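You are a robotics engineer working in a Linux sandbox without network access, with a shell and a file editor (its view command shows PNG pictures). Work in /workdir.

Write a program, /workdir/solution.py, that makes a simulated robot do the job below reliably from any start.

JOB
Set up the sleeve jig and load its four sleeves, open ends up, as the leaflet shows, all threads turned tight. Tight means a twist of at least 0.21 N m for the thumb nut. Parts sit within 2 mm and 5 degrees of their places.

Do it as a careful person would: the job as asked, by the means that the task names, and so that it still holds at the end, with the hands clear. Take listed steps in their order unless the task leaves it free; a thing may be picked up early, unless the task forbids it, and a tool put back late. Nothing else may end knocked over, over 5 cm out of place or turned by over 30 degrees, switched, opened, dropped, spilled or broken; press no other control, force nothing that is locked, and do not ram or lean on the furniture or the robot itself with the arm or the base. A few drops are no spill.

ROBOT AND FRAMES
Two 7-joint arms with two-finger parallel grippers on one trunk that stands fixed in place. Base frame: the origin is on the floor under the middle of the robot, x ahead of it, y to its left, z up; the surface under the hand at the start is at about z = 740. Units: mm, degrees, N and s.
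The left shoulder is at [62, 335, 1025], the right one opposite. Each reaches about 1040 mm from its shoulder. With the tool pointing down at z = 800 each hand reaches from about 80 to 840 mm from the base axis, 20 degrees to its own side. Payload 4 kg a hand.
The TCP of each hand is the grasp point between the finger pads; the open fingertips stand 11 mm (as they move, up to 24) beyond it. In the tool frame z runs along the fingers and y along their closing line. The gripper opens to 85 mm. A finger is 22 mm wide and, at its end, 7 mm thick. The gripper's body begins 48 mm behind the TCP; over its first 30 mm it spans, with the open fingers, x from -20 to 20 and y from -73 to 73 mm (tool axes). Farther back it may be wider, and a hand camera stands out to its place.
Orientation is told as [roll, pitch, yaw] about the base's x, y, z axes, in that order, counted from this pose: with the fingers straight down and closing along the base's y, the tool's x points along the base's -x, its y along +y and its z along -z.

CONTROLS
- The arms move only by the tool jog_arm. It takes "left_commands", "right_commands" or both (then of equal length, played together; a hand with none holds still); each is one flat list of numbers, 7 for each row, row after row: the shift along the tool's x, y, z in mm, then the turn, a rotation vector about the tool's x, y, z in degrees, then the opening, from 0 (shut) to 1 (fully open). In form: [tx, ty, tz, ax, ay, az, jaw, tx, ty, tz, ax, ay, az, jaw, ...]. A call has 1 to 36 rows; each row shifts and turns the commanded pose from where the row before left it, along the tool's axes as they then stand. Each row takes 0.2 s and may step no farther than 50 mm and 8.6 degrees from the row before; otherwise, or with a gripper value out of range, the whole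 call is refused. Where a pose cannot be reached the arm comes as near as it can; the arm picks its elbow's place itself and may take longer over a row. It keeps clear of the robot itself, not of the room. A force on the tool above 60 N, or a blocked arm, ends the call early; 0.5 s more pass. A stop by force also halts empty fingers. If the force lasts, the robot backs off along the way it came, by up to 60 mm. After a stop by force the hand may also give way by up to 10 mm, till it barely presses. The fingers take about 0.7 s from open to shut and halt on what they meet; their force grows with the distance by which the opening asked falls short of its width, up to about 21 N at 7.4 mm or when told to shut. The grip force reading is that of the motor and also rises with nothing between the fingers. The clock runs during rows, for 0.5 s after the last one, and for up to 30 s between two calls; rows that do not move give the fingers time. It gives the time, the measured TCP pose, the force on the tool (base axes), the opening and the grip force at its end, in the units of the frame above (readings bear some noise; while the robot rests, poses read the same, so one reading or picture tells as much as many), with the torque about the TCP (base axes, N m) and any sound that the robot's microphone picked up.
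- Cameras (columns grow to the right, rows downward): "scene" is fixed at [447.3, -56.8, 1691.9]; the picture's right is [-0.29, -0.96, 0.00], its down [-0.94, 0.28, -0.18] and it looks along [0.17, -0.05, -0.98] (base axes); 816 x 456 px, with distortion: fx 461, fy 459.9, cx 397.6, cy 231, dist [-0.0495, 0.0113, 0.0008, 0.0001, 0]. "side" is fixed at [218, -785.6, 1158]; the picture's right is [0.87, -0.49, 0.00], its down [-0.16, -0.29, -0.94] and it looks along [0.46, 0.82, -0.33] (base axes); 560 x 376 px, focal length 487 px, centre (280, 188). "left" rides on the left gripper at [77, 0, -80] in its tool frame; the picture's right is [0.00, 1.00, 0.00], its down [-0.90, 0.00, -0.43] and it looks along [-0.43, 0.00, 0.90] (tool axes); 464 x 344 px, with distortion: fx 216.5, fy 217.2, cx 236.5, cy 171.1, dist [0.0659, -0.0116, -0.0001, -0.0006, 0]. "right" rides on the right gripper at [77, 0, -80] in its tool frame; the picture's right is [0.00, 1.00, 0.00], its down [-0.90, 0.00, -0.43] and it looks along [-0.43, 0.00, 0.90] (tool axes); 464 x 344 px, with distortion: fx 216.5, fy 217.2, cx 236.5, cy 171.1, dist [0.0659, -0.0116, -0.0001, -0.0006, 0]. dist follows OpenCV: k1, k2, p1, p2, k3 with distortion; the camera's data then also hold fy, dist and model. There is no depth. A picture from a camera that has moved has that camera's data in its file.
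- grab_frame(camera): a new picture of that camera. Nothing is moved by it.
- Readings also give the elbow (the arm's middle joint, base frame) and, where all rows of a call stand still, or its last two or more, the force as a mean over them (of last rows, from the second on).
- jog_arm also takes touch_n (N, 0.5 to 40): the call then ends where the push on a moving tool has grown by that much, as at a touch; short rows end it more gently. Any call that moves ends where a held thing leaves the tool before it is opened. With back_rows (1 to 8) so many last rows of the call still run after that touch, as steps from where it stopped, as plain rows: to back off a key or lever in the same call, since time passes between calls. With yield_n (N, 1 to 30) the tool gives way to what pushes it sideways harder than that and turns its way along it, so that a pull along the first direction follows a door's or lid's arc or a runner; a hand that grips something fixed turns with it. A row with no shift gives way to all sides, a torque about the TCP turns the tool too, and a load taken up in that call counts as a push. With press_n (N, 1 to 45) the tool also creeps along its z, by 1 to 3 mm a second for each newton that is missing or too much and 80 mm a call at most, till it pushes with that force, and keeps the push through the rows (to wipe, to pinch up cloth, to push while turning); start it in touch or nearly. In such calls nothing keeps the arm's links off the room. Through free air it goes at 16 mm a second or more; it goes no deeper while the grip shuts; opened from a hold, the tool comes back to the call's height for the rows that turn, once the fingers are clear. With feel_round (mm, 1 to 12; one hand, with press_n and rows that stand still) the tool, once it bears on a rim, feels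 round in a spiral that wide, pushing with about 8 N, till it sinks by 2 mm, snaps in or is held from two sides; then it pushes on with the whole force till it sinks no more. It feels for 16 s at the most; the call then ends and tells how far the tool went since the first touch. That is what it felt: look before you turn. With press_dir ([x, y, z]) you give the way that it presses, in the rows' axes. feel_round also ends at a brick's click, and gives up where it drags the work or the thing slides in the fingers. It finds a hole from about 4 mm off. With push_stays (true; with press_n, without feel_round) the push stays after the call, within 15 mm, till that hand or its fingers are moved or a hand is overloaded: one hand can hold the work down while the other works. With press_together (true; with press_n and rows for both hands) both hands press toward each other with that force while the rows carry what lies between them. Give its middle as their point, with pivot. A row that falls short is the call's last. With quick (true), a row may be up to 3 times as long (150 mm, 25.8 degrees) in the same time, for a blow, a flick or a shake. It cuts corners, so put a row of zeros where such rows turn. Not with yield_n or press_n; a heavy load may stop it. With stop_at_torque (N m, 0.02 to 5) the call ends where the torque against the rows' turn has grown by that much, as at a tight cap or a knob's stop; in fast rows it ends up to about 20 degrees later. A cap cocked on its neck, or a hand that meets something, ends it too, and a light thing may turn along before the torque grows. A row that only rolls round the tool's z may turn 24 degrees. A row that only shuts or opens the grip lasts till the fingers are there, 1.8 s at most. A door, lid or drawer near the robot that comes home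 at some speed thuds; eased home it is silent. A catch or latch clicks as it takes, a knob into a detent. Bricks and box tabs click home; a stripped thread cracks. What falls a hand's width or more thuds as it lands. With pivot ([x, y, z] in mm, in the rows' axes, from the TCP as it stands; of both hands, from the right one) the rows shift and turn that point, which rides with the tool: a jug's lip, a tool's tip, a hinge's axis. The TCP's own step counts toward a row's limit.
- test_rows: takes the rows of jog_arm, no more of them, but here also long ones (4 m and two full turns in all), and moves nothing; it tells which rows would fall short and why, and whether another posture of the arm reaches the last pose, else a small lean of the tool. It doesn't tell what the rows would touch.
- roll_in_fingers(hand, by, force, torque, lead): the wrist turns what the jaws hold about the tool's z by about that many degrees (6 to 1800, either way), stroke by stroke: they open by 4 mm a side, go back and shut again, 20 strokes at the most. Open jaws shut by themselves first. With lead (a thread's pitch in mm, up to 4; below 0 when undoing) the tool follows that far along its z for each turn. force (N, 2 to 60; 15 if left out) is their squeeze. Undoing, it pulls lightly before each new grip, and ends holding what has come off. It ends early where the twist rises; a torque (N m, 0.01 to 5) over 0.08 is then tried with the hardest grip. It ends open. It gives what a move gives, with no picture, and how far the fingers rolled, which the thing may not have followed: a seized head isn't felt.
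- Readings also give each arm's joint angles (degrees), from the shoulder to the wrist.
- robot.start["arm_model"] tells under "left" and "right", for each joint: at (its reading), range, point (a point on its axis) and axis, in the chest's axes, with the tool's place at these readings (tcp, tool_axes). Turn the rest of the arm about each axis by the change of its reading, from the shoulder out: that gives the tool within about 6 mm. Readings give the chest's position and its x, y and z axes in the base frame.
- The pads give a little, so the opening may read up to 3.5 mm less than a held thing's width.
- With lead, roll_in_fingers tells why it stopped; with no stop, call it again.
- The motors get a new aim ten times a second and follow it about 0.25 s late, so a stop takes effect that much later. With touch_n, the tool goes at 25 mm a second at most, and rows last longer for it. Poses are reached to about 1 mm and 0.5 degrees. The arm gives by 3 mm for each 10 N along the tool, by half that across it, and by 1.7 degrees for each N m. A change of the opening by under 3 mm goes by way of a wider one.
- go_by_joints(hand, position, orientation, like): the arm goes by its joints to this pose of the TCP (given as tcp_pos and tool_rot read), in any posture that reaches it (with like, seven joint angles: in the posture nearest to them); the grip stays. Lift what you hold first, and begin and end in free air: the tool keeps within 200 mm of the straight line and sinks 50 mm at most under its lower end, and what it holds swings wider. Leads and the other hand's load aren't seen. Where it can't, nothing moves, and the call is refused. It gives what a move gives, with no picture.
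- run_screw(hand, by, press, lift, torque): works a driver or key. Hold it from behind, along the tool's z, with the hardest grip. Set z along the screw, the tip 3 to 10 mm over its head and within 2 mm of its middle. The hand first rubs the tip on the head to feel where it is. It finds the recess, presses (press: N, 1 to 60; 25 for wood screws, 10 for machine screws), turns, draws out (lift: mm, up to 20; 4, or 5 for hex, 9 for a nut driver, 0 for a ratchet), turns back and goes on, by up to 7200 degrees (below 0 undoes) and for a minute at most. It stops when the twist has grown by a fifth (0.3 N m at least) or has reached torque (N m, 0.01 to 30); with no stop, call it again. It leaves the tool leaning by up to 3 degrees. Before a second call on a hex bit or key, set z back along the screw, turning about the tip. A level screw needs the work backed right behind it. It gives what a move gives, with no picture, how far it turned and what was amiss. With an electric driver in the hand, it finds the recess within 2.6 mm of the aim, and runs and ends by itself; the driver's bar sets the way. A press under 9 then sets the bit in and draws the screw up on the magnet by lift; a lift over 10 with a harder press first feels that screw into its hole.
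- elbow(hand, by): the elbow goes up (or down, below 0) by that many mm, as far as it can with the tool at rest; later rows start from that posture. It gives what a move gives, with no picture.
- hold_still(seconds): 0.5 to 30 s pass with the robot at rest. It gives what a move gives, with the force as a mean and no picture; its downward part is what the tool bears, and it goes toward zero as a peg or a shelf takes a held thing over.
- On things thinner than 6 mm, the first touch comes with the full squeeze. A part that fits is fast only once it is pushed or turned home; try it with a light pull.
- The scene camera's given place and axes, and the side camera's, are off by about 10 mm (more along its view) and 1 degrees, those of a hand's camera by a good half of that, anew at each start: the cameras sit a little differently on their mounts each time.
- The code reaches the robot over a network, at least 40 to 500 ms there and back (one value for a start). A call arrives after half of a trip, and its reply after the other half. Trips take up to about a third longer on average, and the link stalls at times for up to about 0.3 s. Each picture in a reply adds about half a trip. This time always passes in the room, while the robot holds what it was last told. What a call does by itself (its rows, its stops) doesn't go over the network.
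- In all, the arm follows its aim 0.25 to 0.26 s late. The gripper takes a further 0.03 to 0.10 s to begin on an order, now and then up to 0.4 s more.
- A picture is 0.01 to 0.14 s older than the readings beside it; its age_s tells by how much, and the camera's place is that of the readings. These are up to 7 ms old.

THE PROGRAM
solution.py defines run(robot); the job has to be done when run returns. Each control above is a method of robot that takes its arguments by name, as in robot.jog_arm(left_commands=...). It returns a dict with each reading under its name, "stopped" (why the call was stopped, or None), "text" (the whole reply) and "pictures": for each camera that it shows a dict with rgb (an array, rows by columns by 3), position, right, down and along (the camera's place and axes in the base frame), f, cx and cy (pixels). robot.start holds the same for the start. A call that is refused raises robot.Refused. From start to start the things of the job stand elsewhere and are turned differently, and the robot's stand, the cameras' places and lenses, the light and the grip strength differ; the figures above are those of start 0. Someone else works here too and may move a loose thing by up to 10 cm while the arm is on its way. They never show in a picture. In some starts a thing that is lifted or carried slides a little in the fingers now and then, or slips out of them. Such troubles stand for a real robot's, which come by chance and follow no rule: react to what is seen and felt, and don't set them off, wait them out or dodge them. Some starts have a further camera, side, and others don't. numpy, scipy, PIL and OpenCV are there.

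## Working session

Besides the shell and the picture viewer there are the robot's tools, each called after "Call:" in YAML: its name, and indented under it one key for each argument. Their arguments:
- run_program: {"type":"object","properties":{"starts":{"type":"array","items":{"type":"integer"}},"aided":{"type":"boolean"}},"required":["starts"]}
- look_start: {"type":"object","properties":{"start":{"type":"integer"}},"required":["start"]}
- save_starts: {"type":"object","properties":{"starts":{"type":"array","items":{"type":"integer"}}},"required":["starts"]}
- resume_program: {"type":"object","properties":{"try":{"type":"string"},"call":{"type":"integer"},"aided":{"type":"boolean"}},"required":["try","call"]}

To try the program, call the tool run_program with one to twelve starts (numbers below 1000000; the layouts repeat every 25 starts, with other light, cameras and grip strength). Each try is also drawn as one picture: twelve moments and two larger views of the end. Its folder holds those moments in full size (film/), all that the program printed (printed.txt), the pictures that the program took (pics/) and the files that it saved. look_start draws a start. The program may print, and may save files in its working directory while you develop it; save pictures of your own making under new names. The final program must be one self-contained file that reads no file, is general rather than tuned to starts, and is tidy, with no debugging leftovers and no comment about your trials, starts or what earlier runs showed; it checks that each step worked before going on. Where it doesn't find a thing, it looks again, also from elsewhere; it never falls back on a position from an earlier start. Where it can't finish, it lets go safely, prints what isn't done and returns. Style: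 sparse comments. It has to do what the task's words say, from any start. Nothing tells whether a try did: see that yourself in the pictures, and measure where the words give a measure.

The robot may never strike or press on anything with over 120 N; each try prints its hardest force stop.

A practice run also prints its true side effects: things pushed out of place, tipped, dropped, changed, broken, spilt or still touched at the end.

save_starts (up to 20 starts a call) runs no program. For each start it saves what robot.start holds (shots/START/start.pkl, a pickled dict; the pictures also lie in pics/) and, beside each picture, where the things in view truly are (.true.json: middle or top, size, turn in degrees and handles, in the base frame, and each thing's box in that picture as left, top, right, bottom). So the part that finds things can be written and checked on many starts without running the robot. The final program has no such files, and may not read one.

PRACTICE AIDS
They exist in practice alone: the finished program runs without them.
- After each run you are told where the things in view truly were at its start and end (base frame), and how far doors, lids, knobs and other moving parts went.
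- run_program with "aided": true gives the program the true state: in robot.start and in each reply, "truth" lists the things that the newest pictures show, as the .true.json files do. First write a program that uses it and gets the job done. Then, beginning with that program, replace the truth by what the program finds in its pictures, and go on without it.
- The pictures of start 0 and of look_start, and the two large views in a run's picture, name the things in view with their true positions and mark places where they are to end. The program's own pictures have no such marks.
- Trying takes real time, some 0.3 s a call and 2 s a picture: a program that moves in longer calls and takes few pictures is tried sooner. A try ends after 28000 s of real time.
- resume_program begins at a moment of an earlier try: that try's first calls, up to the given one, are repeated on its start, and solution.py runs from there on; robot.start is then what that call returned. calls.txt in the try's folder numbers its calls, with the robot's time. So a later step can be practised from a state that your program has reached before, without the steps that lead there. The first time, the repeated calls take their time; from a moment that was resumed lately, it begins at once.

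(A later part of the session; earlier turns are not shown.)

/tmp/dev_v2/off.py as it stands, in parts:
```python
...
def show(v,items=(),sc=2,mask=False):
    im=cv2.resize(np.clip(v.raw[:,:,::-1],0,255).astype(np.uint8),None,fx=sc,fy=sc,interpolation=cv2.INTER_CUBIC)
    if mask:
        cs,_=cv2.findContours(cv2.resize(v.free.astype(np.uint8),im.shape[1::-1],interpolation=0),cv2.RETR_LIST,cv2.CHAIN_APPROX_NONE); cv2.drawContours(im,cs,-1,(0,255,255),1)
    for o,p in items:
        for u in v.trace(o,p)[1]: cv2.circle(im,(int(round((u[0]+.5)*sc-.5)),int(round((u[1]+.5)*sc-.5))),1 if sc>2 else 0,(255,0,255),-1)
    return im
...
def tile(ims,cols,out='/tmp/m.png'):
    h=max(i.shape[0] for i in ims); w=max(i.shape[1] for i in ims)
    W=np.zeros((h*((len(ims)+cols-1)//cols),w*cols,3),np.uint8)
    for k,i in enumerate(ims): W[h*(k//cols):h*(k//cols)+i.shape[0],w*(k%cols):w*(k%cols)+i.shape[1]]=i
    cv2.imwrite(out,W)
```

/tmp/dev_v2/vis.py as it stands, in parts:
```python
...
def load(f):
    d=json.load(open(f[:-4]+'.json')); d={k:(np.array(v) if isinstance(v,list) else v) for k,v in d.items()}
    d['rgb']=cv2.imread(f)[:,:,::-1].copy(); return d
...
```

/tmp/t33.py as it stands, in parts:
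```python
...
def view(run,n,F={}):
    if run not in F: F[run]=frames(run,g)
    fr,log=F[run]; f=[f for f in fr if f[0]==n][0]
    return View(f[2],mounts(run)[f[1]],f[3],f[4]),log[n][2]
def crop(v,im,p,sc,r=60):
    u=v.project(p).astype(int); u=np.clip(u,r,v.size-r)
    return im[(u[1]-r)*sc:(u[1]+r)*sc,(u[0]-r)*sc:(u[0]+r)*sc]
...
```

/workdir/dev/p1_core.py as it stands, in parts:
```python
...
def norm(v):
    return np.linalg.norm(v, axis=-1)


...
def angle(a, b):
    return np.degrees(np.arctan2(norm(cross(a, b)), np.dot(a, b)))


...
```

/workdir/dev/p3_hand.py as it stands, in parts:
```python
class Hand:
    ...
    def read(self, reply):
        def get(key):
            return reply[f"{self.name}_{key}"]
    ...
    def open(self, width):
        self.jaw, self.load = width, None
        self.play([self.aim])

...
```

```bash
cd /workdir; grep -n "sleeve\|ends\|rests" runs/012_start41/printed.txt | cut -c1-200 | tail -70; python3 - <<'E'
import json,glob
from collections import Counter
c=Counter()
for f in glob.glob('/workdir/shots/*/pics/*scene*.true.json')+glob.glob('/workdir/shots/*/*scene*.true.json'):
    t=json.load(open(f)); t=t['things'] if isinstance(t,dict) else t
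    for q in t: c[q['name'],q.get('tilt')]+=1
print(c)
print(t)
E
```

```text
211:[459 1138] inspected copper sleeve [573.3 -51.8 743.1] [575.1 -49.  743.1] [-0.6 -0.8  0. ] 0.26 truth-est [ 1.9 -0.   0.9] tilt 90 yaw -33.0
212:[459 1138] ends [np.float64(0.10815088450908661), None]
213:[461 1141] ends [np.float64(0.17478469387334497), None]
214:[464 1150] ends [np.float64(0.17478469387334497), None]
215:[464 1150] rests [575.3 -48.8 744.2] [0.5 0.8 0. ] truth-est [ 1.7 -0.2 -0.2] tilt 90 yaw -33.0
217:[466 1156] examined copper sleeve [574.9 -48.5 744.1] [0.6 0.8 0. ] 0.65 0.65 truth-est [ 2.1 -0.5 -0.1] tilt 90 yaw -33.0
218:copper sleeve 74 mm right of the middle: the fingers missed the copper sleeve
219:[472 1166] ----- copper sleeve 74 mm right of the middle
220:[475 1175] hole aluminium sleeve 0.2 0.0
221:[475 1175] hole aluminium sleeve 0.18 0.0
222:[475 1175] hole aluminium sleeve 0.1 0.0
223:[475 1175] hole aluminium sleeve 0.25 0.0
224:[486 1202] inspected copper sleeve [574.7 -51.2 743.4] [576.4 -49.5 745.4] [0.5 0.8 0.1] 0.26 truth-est [ 0.6 -0.5 -1.4] tilt 90 yaw -32.0
225:[486 1202] ends [None, np.float64(0.12192177772521973)]
226:[489 1214] ends [None, np.float64(0.12192177772521973)]
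227:[492 1223] ends [None, np.float64(0.23731589272848996)]
228:[492 1223] rests [576.1 -49.4 744.2] [ 0.5  0.8 -0. ] truth-est [ 0.9 -0.6 -0.2] tilt 90 yaw -32.0
230:[494 1227] examined copper sleeve [573.2 -48.8 744.2] [0.5 0.9 0. ] 0.47 0.18 truth-est [ 3.8 -1.2 -0.2] tilt 90 yaw -32.0
231:copper sleeve 74 mm right of the middle: the copper sleeve is not as it was seen
232:[496 1230] ----- copper sleeve 74 mm right of the middle
233:[499 1238] hole aluminium sleeve 0.19 0.0
234:[499 1238] hole aluminium sleeve 0.23 0.0
235:[499 1238] hole aluminium sleeve 0.15 0.0
236:[499 1238] hole aluminium sleeve 0.2 0.0
237:[510 1265] inspected copper sleeve [574.7 -51.6 742.9] [575.7 -49.5 743.6] [-0.5 -0.8  0. ] 0.29 truth-est [ 1.3 -0.5  0.4] tilt 90 yaw -32.0
238:[510 1265] ends [np.float64(0.05442180112004281), None]
239:[512 1268] ends [np.float64(0.21806674058672904), None]
240:[515 1277] ends [np.float64(0.21806674058672904), np.float64(0.26634377241134644)]
241:[515 1277] rests [575.7 -49.4 744.2] [0.5 0.9 0. ] truth-est [ 1.3 -0.6 -0.2] tilt 90 yaw -32.0
243:[517 1284] examined copper sleeve [576.  -48.7 744.2] [0.5 0.8 0. ] 0.49 0.67 truth-est [ 1.  -1.3 -0.2] tilt 90 yaw -32.0
244:copper sleeve 74 mm right of the middle: the fingers missed the copper sleeve
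245:[522 1293] ----- copper sleeve 74 mm right of the middle
246:[525 1302] hole aluminium sleeve 0.19 0.0
247:[525 1302] hole aluminium sleeve 0.24 0.0
248:[525 1302] hole aluminium sleeve 0.19 0.0
249:[525 1302] hole aluminium sleeve 0.2 0.0
250:[536 1329] inspected copper sleeve [574.4 -53.5 743.4] [576.  -50.2 743.1] [ 0.5  0.9 -0. ] 0.3 truth-est [ 2.  -0.8  0.9] tilt 90 yaw -31.0
251:[536 1329] ends [None, np.float64(0.01954101398587227)]
252:[538 1339] ends [None, np.float64(0.01954101398587227)]
253:[541 1348] ends [None, np.float64(0.1500240158197042)]
254:[541 1348] rests [576.1 -50.2 744.2] [0.5 0.9 0. ] truth-est [ 1.9 -0.8 -0.2] tilt 90 yaw -31.0
256:[543 1357] examined copper sleeve [573.3 -50.  744.2] [0.5 0.9 0. ] 0.43 0.23 truth-est [ 4.7 -1.  -0.2] tilt 90 yaw -31.0
257:copper sleeve 74 mm right of the middle: the fingers missed the copper sleeve
258:[548 1366] ----- copper sleeve 74 mm right of the middle
259:[551 1374] hole aluminium sleeve 0.19 0.0
260:[551 1374] hole aluminium sleeve 0.24 0.0
261:[551 1374] hole aluminium sleeve 0.14 0.0
262:[551 1374] hole aluminium sleeve 0.16 0.0
263:[562 1400] inspected copper sleeve [573.1 -52.3 742.2] [574.6 -50.2 742.9] [-0.5 -0.9  0. ] 0.28 truth-est [ 1.4 -0.8  1.1] tilt 90 yaw -27.0
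264:[562 1400] ends [np.float64(0.07565820217132568), np.float64(0.17127446830272675)]
265:[564 1405] ends [np.float64(0.3078310130333701), np.float64(0.17127446830272675)]
266:[567 1416] ends [np.float64(0.3078310130333701), np.float64(0.12091891406813034)]
267:[567 1416] rests [574.1 -50.3 744.2] [-0.4 -0.9 -0. ] truth-est [ 1.9 -0.7 -0.2] tilt 90 yaw -27.0
269:[569 1426] examined copper sleeve [574.1 -50.8 744.1] [-0.5 -0.9  0. ] 0.86 0.26 truth-est [ 1.9 -0.2 -0.1] tilt 90 yaw -27.0
272:[579 1444] ----- copper sleeve 74 mm right of the middle
274:[581 1449] examined copper sleeve [488.5 -14.5 744.1] [-0.9 -0.3  0. ] 0.45 0.03 truth-est [ 2.5  0.5 -0.1] tilt 90 yaw -71.0
275:copper sleeve 74 mm right of the middle: the copper sleeve is not as it was seen
276:[583 1452] ----- copper sleeve 74 mm right of the middle
277:[586 1462] hole aluminium sleeve 0.19 0.0
278:[586 1462] hole aluminium sleeve 0.17 0.0
279:[586 1462] hole aluminium sleeve 0.28 0.0
280:[586 1462] hole aluminium sleeve 0.15 0.0
281:[597 1491] inspected copper sleeve [480.7 -15.5 742.4] [489.8 -12.7 744. ] [0.9 0.3 0. ] 0.3 truth-est [ 1.2 -1.3 -0. ] tilt 90 yaw -71.0
282:[597 1491] ends [np.float64(0.60441654920578), np.float64(-0.18057237565517426)]
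283:[600 1502] ends [np.float64(0.5698037036181528), np.float64(-0.18057237565517426)]
284:[603 1512] ends [np.float64(0.5698037036181528), np.float64(0.02038810157683421)]
285:[603 1512] rests [489.8 -12.6 744.2] [0.9 0.3 0. ] truth-est [ 1.2 -1.4 -0.2] tilt 90 yaw -71.0
287:[605 1517] examined copper sleeve [490.  -14.2 744.2] [ 0.9  0.3 -0. ] 0.5 0.28 truth-est [ 1.   0.2 -0.2] tilt 90 yaw -71.0
288:copper sleeve 74 mm right of the middle: the fingers missed the copper sleeve
289:Not done: aluminium sleeve 30 mm right of the middle; copper sleeve 74 mm right of the middle
Counter({('blue nest', 0): 50, ('aluminium sleeve', 0): 50, ('red nest', 0): 50, ('copper sleeve', 0): 50, ('thumb nut', 0): 50, ('guide bridge', 0): 20, ('gripper body', 0): 6, ('leaflet', 0): 5, ('guide bridge', 5): 3, ('guide bridge', 42): 1, ('guide bridge', 31): 1})
[{'name': 'blue nest', 'centre': [423.0, -256.0, 753.0], 'size': [22.0, 22.0, 26.0], 'yaw': -1.0, 'tilt': 0, 'foot_top_z': [740.0, 766.0], 'box': [470, 221, 482, 232]}, {'name': 'aluminium sleeve', 'centre': [543.0, -465.0, 778.0], 'size': [8.0, 8.0, 65.0], 'yaw': 90.0, 'tilt': 0, 'foot_top_z': [746.0, 811.0], 'box': [459, 116, 466, 126]}, {'name': 'red nest', 'centre': [754.0, 76.0, 753.0], 'size': [22.0, 22.0, 26.0], 'yaw': 18.0, 'tilt': 0, 'foot_top_z': [740.0, 766.0], 'box': [280, 302, 292, 312]}, {'name': 'copper sleeve', 'centre': [543.0, -425.0, 778.0], 'size': [8.0, 8.0, 65.0], 'yaw': 90.0, 'tilt': 0, 'foot_top_z': [746.0, 811.0], 'box': [453, 132, 459, 142]}, {'name': 'blue nest', 'centre': [449.0, 6.0, 753.0], 'size': [22.0, 22.0, 26.0], 'yaw': -12.0, 'tilt': 0, 'foot_top_z': [740.0, 766.0], 'box': [418, 324, 429, 335]}, {'name': 'aluminium sleeve', 'centre': [587.0, -425.0, 778.0], 'size': [8.0, 8.0, 65.0], 'yaw': 90.0, 'tilt':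 0, 'foot_top_z': [746.0, 811.0], 'box': [436, 125, 441, 135]}, {'name': 'red nest', 'centre': [677.0, 15.0, 753.0], 'size': [22.0, 22.0, 26.0], 'yaw': 83.0, 'tilt': 0, 'foot_top_z': [740.0, 766.0], 'box': [322, 290, 334, 300]}, {'name': 'copper sleeve', 'centre': [587.0, -465.0, 778.0], 'size': [8.0, 8.0, 65.0], 'yaw': 90.0, 'tilt': 0, 'foot_top_z': [746.0, 811.0], 'box': [442, 109, 448, 120]}, {'name': 'guide bridge', 'centre': [677.0, -237.0, 759.0], 'size': [288.0, 30.0, 10.0], 'yaw': -90.0, 'tilt': 0, 'foot_top_z': [754.0, 764.0], 'box': [340, 133, 400, 252]}, {'name': 'thumb nut', 'centre': [502.0, 179.0, 748.0], 'size': [28.0, 28.0, 16.0], 'yaw': -150.0, 'tilt': 0, 'foot_top_z': [740.0, 756.0], 'box': [366, 386, 379, 400]}, {'name': 'thumb nut', 'centre': [441.0, -185.0, 748.0], 'size': [28.0, 28.0, 16.0], 'yaw': -30.0, 'tilt': 0, 'foot_top_z': [740.0, 756.0], 'box': [451, 246, 463, 258]}]
```

```bash
cd /workdir; cat > /tmp/t40.py <<'E'
exec(open('/tmp/t33.py').read().split("if __name__")[0])
def tr(rep,name,near):
    t=rep.get('truth'); 
    if not t: return None
    t=t['things'] if isinstance(t,dict) else t
    t=[q for q in t if q['name']==name]
    return min(t,key=lambda q:norm(q['centre']-near)) if t else None
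if __name__=='__main__':
  ims=[]
  for run,n,name,p in [('012_start58',n,'aluminium sleeve',p) for n,p in ((298,(567,-176,744)),(301,(567,-176,744)),(333,(503,-130,744)),(335,(503,-130,744)),(366,(491,-58,744)),(368,(491,-58,744)))]+[('012_start41',n,'copper sleeve',p) for n,p in ((461,(577,-49,744)),(464,(577,-49,744)),(564,(576,-51,744)),(567,(576,-51,744)),(600,(491,-14,744)),(603,(491,-14,744)))]:
    v,rep=view(run,n); q=tr(rep,name,np.array(p)); print(n,q and (q['centre'],q['yaw'],q['tilt']), norm(v.camera.pos-p))
    ims.append(crop(v,show(v,[],4),np.array(p,float),4,60))
  tile(ims,4)
E
python3 /tmp/t40.py
```

```text
298 ([567.0, -176.0, 744.0], -166.0, 90) 200.89672115472865
301 ([567.0, -176.0, 744.0], -166.0, 90) 240.5845294949823
333 ([503.0, -130.0, 744.0], 90.0, 90) 235.43668773488824
335 ([503.0, -130.0, 744.0], 90.0, 90) 163.22475475902638
366 ([491.0, -58.0, 744.0], -104.0, 90) 165.41920652556675
368 ([491.0, -58.0, 744.0], -104.0, 90) 238.12846648272253
461 ([577.0, -49.0, 744.0], -33.0, 90) 207.18253918349512
464 ([577.0, -49.0, 744.0], -33.0, 90) 291.81824956376306
564 ([576.0, -51.0, 744.0], -27.0, 90) 205.04977596684523
567 ([576.0, -51.0, 744.0], -27.0, 90) 295.9355919488198
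600 ([491.0, -14.0, 744.0], -71.0, 90) 243.95524220070962
603 ([491.0, -14.0, 744.0], -71.0, 90) 172.31138523836316
```

View /tmp/m.png

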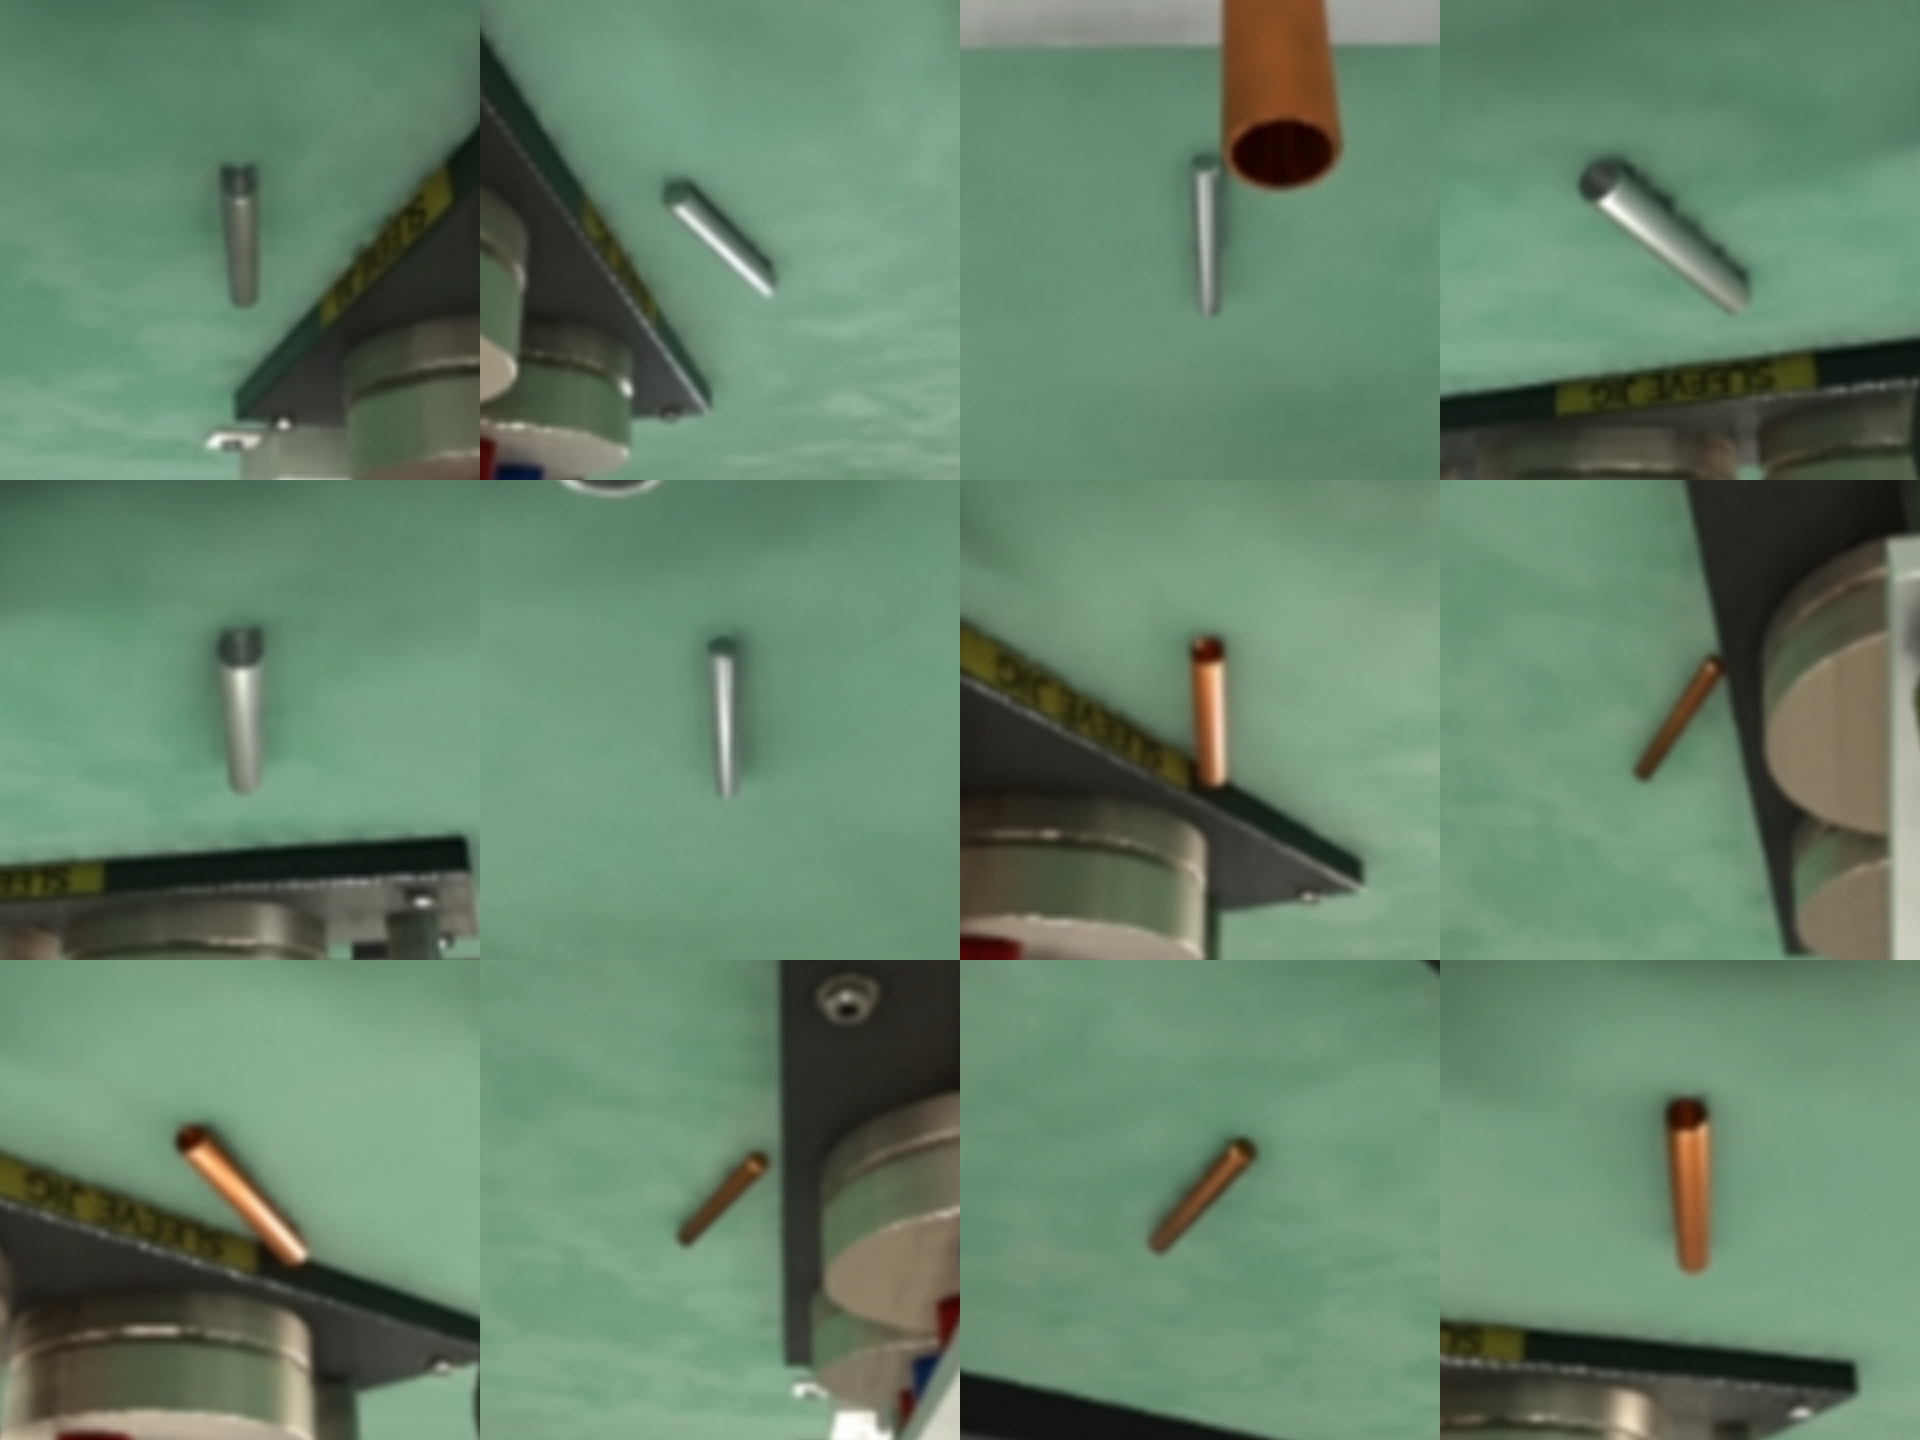

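```bash
cd /workdir; cat > /tmp/t41.py <<'E'
exec(open('/tmp/t40.py').read().split("if __name__")[0])
ims=[]
for run,n,p in [('012_start58',247,(655,32,845)),('012_start58',249,(655,32,845)),('012_start58',251,(655,32,845)),('012_start58',268,(655,-12,845)),('012_start58',401,(655,-72,845)),('012_start58',411,(655,-72,845)),('012_start58',416,(655,-72,845)),('012_start58',424,(655,-90,845)),('012_start58',231,(687,-375,811)),('012_start58',270,(643,-415,811)),('012_start58',392,(655,-72,890)),('012_start58',310,(655,-72,890))]:
    v,rep=view(run,n); print(n, norm(v.camera.pos-p), angle(v.camera.pos-p,Z))
    ims.append(crop(v,show(v,[],3),np.array(p,float),3,80))
tile(ims,4)
E
python3 /tmp/t41.py
```

```text
Traceback (most recent call last):
  File "/tmp/t41.py", line 1, in <module>
    exec(open('/tmp/t40.py').read().split("if __name__")[0])
    ~~~~^^^^^^^^^^^^^^^^^^^^^^^^^^^^^^^^^^^^^^^^^^^^^^^^^^^^
  File "<string>", line 1
    exec(open('/tmp/t33.py').read().split("
                                          ^
SyntaxError: unterminated string literal (detected at line 1)
```

View /tmp/m.png

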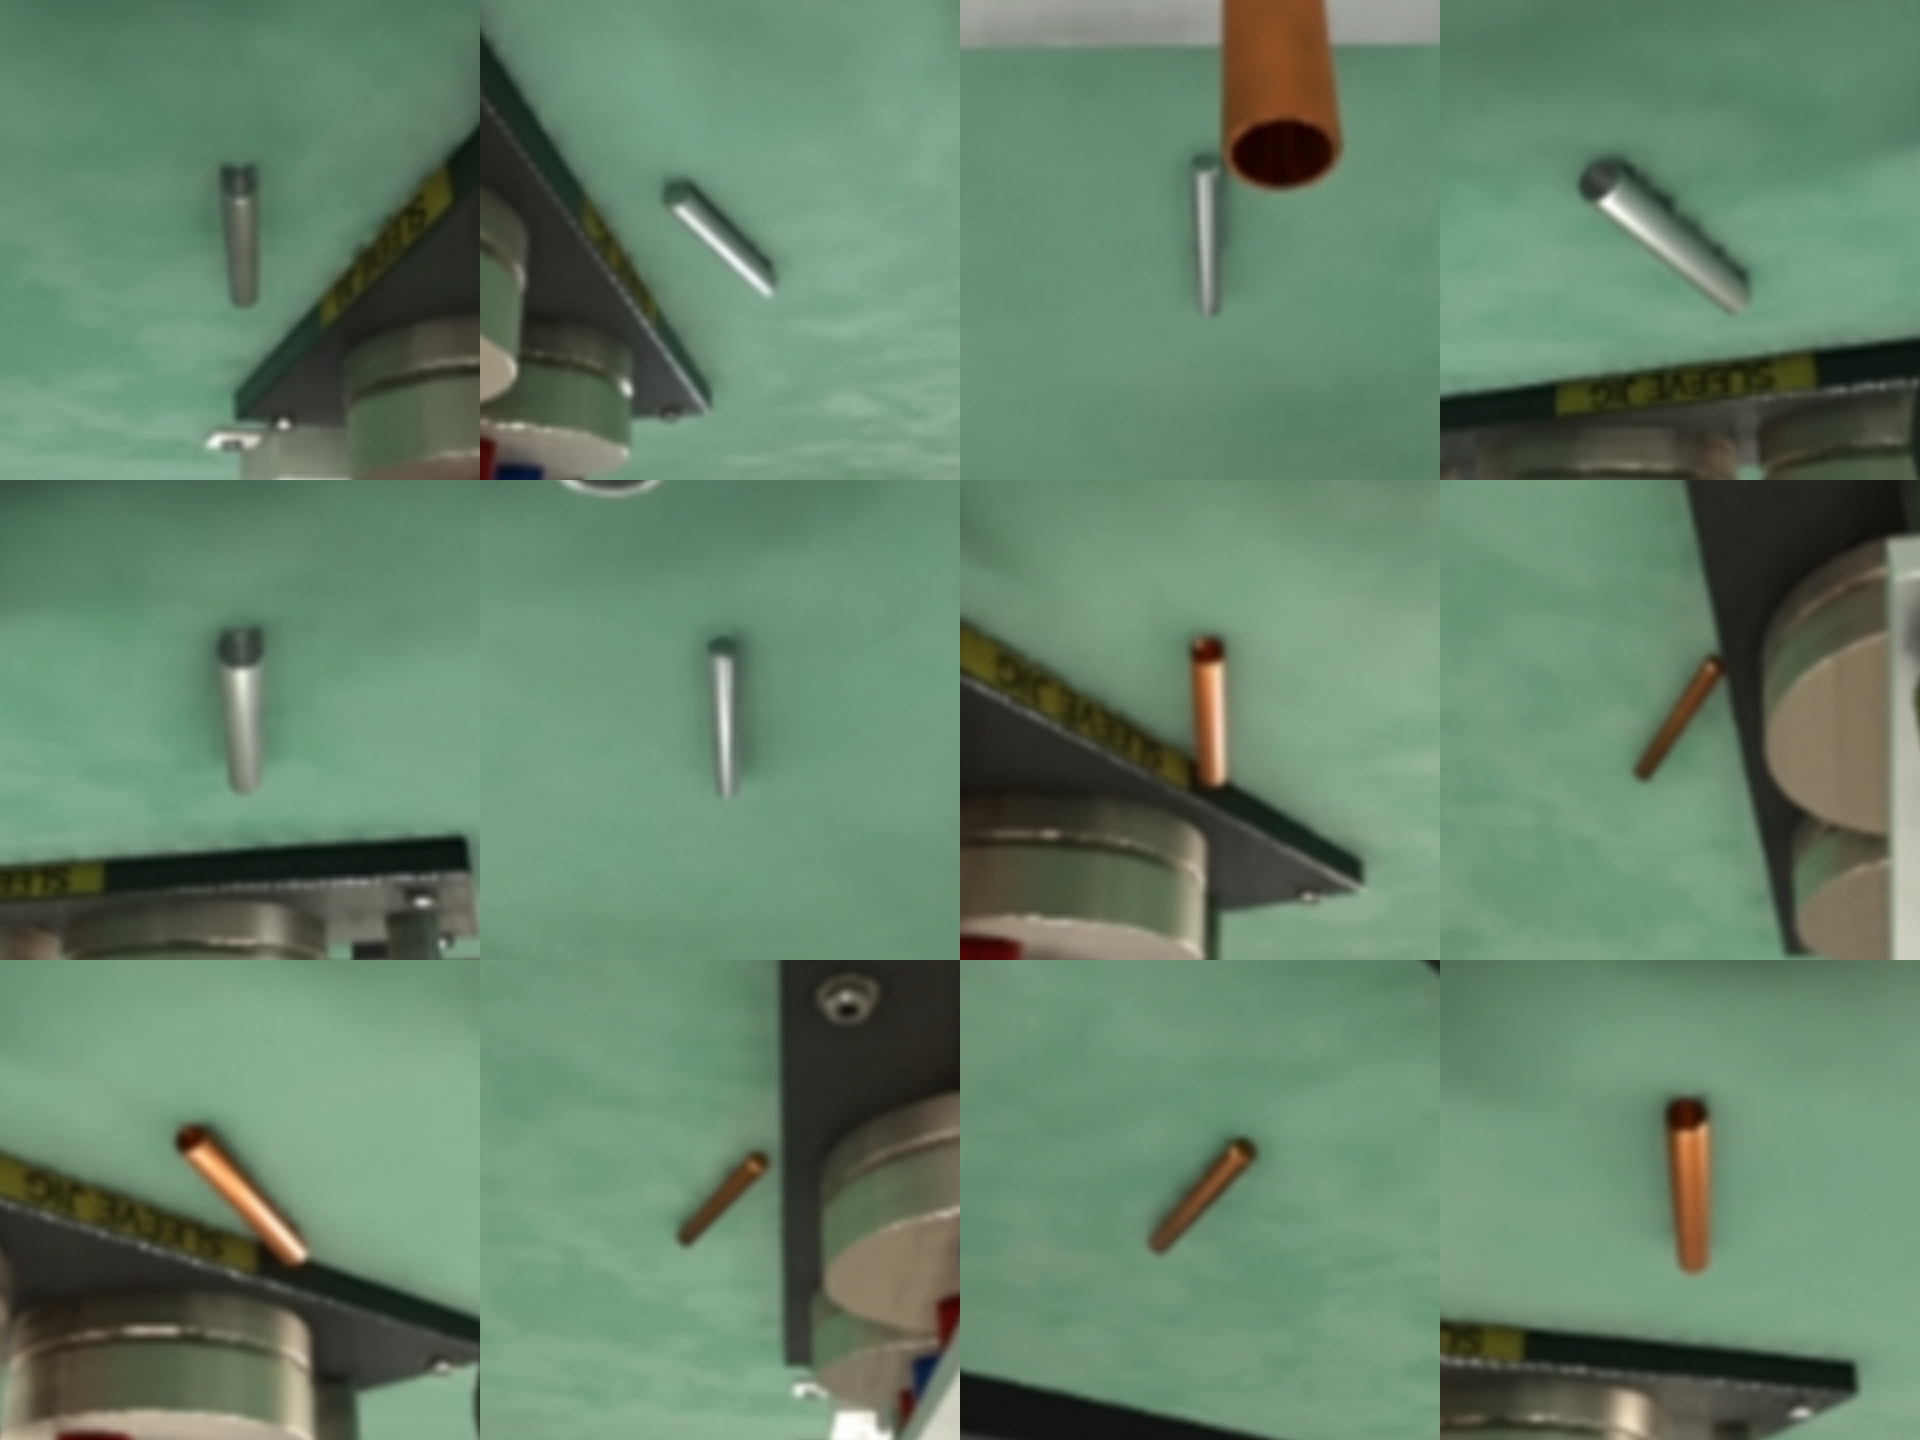

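```bash
cd /workdir; python3 - <<'E'
s=open('/tmp/t33.py').read().split("if __name__")[0]
s+='''
def tr(rep,name,near):
    t=rep.get('truth')
    if not t: return None
    t=t['things'] if isinstance(t,dict) else t
    t=[q for q in t if q['name']==name]
    return min(t,key=lambda q:norm(q['centre']-np.array(near))) if t else None
'''
open('/workdir/dev/rec.py','w').write(s)
E
sed -i "1s#.*#exec(open('/workdir/dev/rec.py').read())#" /tmp/t41.py; python3 /tmp/t41.py
```

```text
247 165.77539169011607 31.431454705744382
249 92.39740117257574 16.09021854503875
251 250.49972263940313 68.89947794481704
268 252.70059689048898 55.16661867137939
401 149.86352455544517 69.35629504480727
411 177.04389851311345 37.07065828934592
416 202.86014233883947 35.536218910986214
424 193.6184828142887 33.3233438042553
231 171.2828271324423 27.741869565144974
270 176.03525994843963 28.777605075293653
392 128.3549218829807 89.74753245635594
310 201.37227736343604 51.51544975783354
```

View /tmp/m.png

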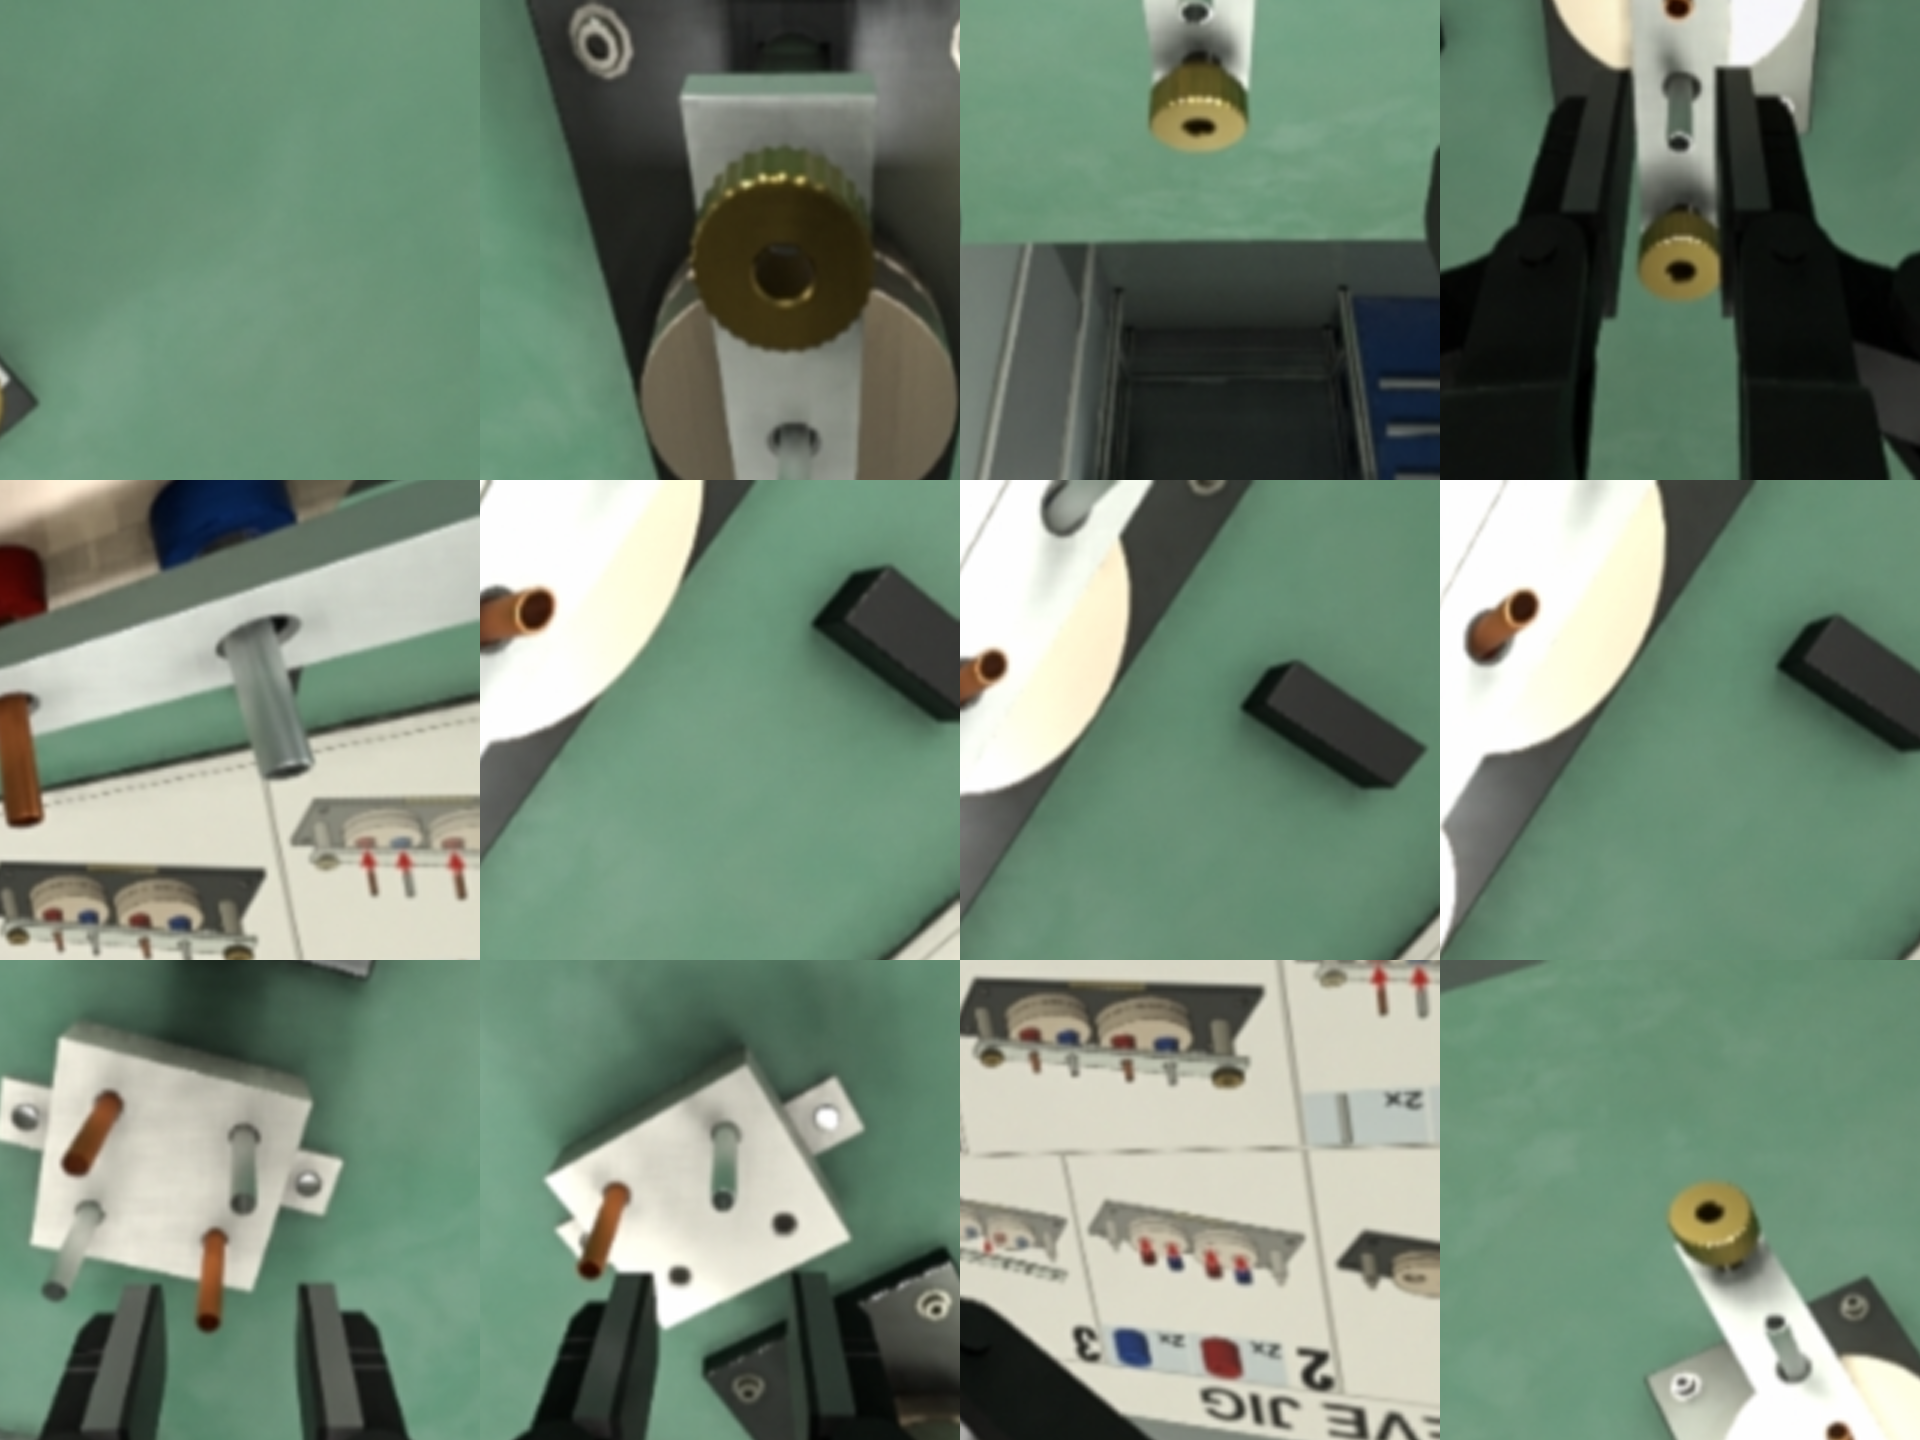

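```bash
cd /workdir; cat > /tmp/t41.py <<'E'
exec(open('/workdir/dev/rec.py').read())
ims=[]
A,B,C,D=[(655,-170+y,845.5) for y in (74,30,-30,-74)]
for run,n,p in [('012_start58',247,A),('012_start58',249,A),('012_start58',251,A),('012_start58',268,A),('012_start58',401,C),('012_start58',411,C),('012_start58',416,C),('012_start58',424,C),('012_start58',310,A),('012_start58',288,A),('012_start58',424,D),('012_start58',268,B)]:
    v,rep=view(run,n); print(n, norm(v.camera.pos-p), angle(v.camera.pos-p,Z))
    ims.append(crop(v,show(v,[],6),np.array(p,float),6,30))
tile(ims,4)
E
python3 /tmp/t41.py
```

```text
247 163.38748412902197 30.381740711974096
249 135.53863107411811 49.35944301896983
251 138.65029611370434 49.69803010861794
268 189.54773989369912 40.636045035913064
401 164.15017091730522 71.40810387633469
411 148.26573238857867 18.306427983668762
416 167.55229589514494 10.813485366548766
424 163.11889975507748 8.600993555712495
310 216.14200660800904 38.217998124239124
288 291.77242663574276 44.05825649609386
424 170.57623708273968 18.998525324469753
268 164.33568285314487 28.92129706144471
```

View /tmp/m.png

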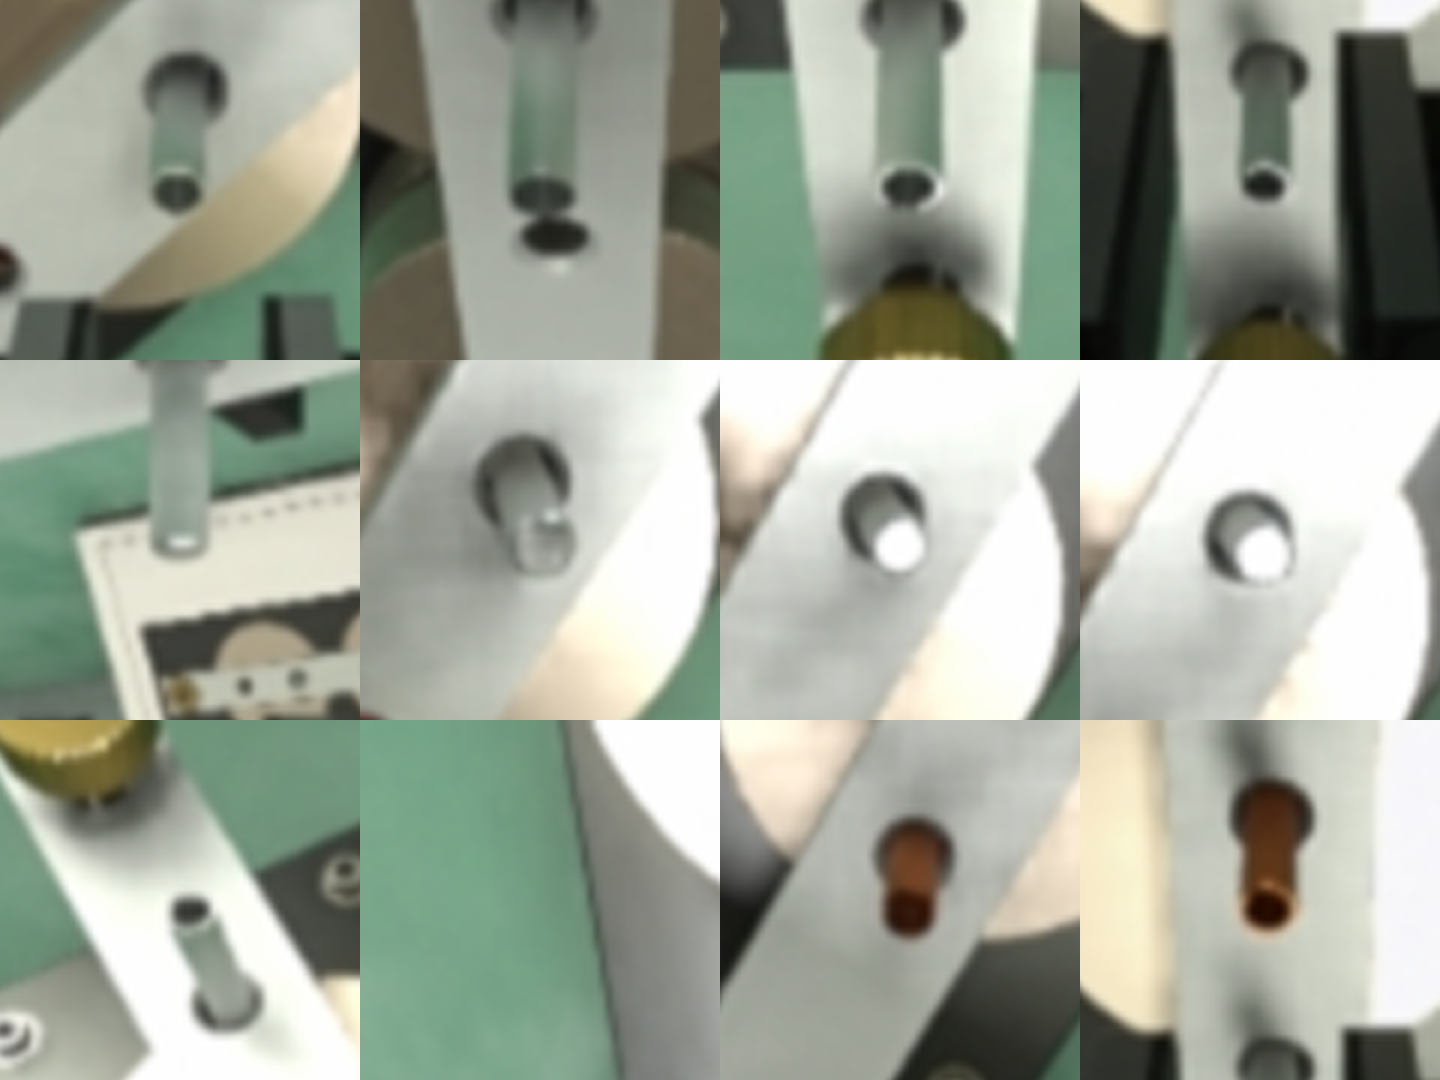

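```bash
cd /workdir; for r in runs/00[5-9]* runs/01*; do echo "== $r  $(grep -c . $r/calls.txt) calls; $(grep -c 'held' $r/printed.txt) held"; grep -n -i "left the tool\|slipped" $r/printed.txt $r/calls.log | cut -c1-230 | head -8; done
```

```text
== runs/005_start0  79 calls; 0 held
== runs/006_start0  195 calls; 3 held
runs/006_start0/printed.txt:8:17.6 r go cmd [605.3 -96.  880. ] at [ 695.7 -110.4  878.5] [0.2, 0.1, 0.2] F [-0.4  0.3  0.4] T [-0.01, 0.0, 0.0] o 0.0 17.0 {'stopped': 'stopped in row 1 (right hand): the held thing left the tool; 
runs/006_start0/printed.txt:55:96.6 r go cmd [ 783. -158.  880.] at [ 750.2 -172.   792.6] [-0.5, 1.9, -12.6] F [-1.7 -0.4 -4.3] T [0.02, -0.12, 0.0] o 0.1 17.0 {'stopped': 'stopped in row 3 (right hand): the held thing left the t
runs/006_start0/printed.txt:136:283.6 r go cmd [ 593. -415.  860.] at [ 618.8 -313.1  834.2] [0.3, -0.3, -40.6] F [0.  0.2 0.6] T [0.01, 0.04, -0.01] o 0.0 16.6 {'stopped': 'stopped in row 6 (right hand): the held thing left the t
== runs/007_start1  38 calls; 0 held
== runs/007_start10  38 calls; 0 held
== runs/007_start14  38 calls; 0 held
== runs/007_start8  38 calls; 0 held
== runs/008_start0  226 calls; 11 held
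runs/008_start0/printed.txt:25:red nest 30 mm left of the middle: the red nest slipped out of the fingers
runs/008_start0/calls.log:58:58 155.6 r jog_  [627.5 -102.8 862.4] [0.3 -20.3 -3.2] F [0.5 -1.5 0.4] Tz 0.08 o 0.0 j7 106.9 {'stopped': 'stopped in row 12 (right hand): the held thing left the tool; the commanded pose is now the m
== runs/008_start1  282 calls; 14 held
runs/008_start1/printed.txt:20:red nest 30 mm left of the middle: the red nest slipped out of the fingers
runs/008_start1/calls.log:45:45 138.1 l jog_  [560.7 -171.3 863.6] [0.0 -10.0 -0.1] F [-1.8 -1.0 0.6] Tz -0.04 o 0.2 j7 117.5 {'stopped': 'stopped in row 14 (left hand): the held thing left the tool; the commanded pose is now the 
== runs/009_start22  169 calls; 0 held
== runs/009_start4  147 calls; 0 held
== runs/010_start5  363 calls; 24 held
== runs/010_start8  137 calls; 5 held
runs/010_start8/printed.txt:36:blue nest 30 mm right of the middle: the blue nest slipped out of the fingers
runs/010_start8/calls.log:70:70 166.5 l jog_  [653.5 -114.7 893.1] [-0.5 -19.1 -20.2] F [-0.7 -1.7 0.8] Tz 0.08 o 0.0 j7 139.1 {'stopped': 'stopped in row 15 (left hand): the held thing left the tool; the commanded pose is now the
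== runs/011_start16  279 calls; 2 held
== runs/011_start33  163 calls; 1 held
runs/011_start33/printed.txt:39:red nest 30 mm left of the middle: the red nest slipped out of the fingers
runs/011_start33/calls.log:73:73 195.8 r jog_  [451.8 -5.5 817.8] [0.0 -0.2 104.6] F [0.5 0.2 0.3] Tz 0.0 o 0.0 j7 -114.9 {'stopped': 'stopped in row 8 (right hand): the held thing left the tool; the commanded pose is now the meas
== runs/012_start41  611 calls; 9 held
runs/012_start41/printed.txt:28:blue nest 74 mm left of the middle: the blue nest slipped out of the fingers
runs/012_start41/printed.txt:94:guide bridge: the guide bridge slipped out of the fingers
runs/012_start41/calls.log:47:47 144.1 l jog_  [739.6 143.1 817.4] [0.0 -0.1 -74.8] F [-0.7 0.6 0.1] Tz 0.04 o 0.0 j7 -116.1 {'stopped': 'stopped in row 8 (left hand): the held thing left the tool; the commanded pose is now the me
== runs/012_start58  425 calls; 12 heldgrep: runs/005_start0/calls.log: No such file or directory
grep: runs/006_start0/calls.log: No such file or directory
```

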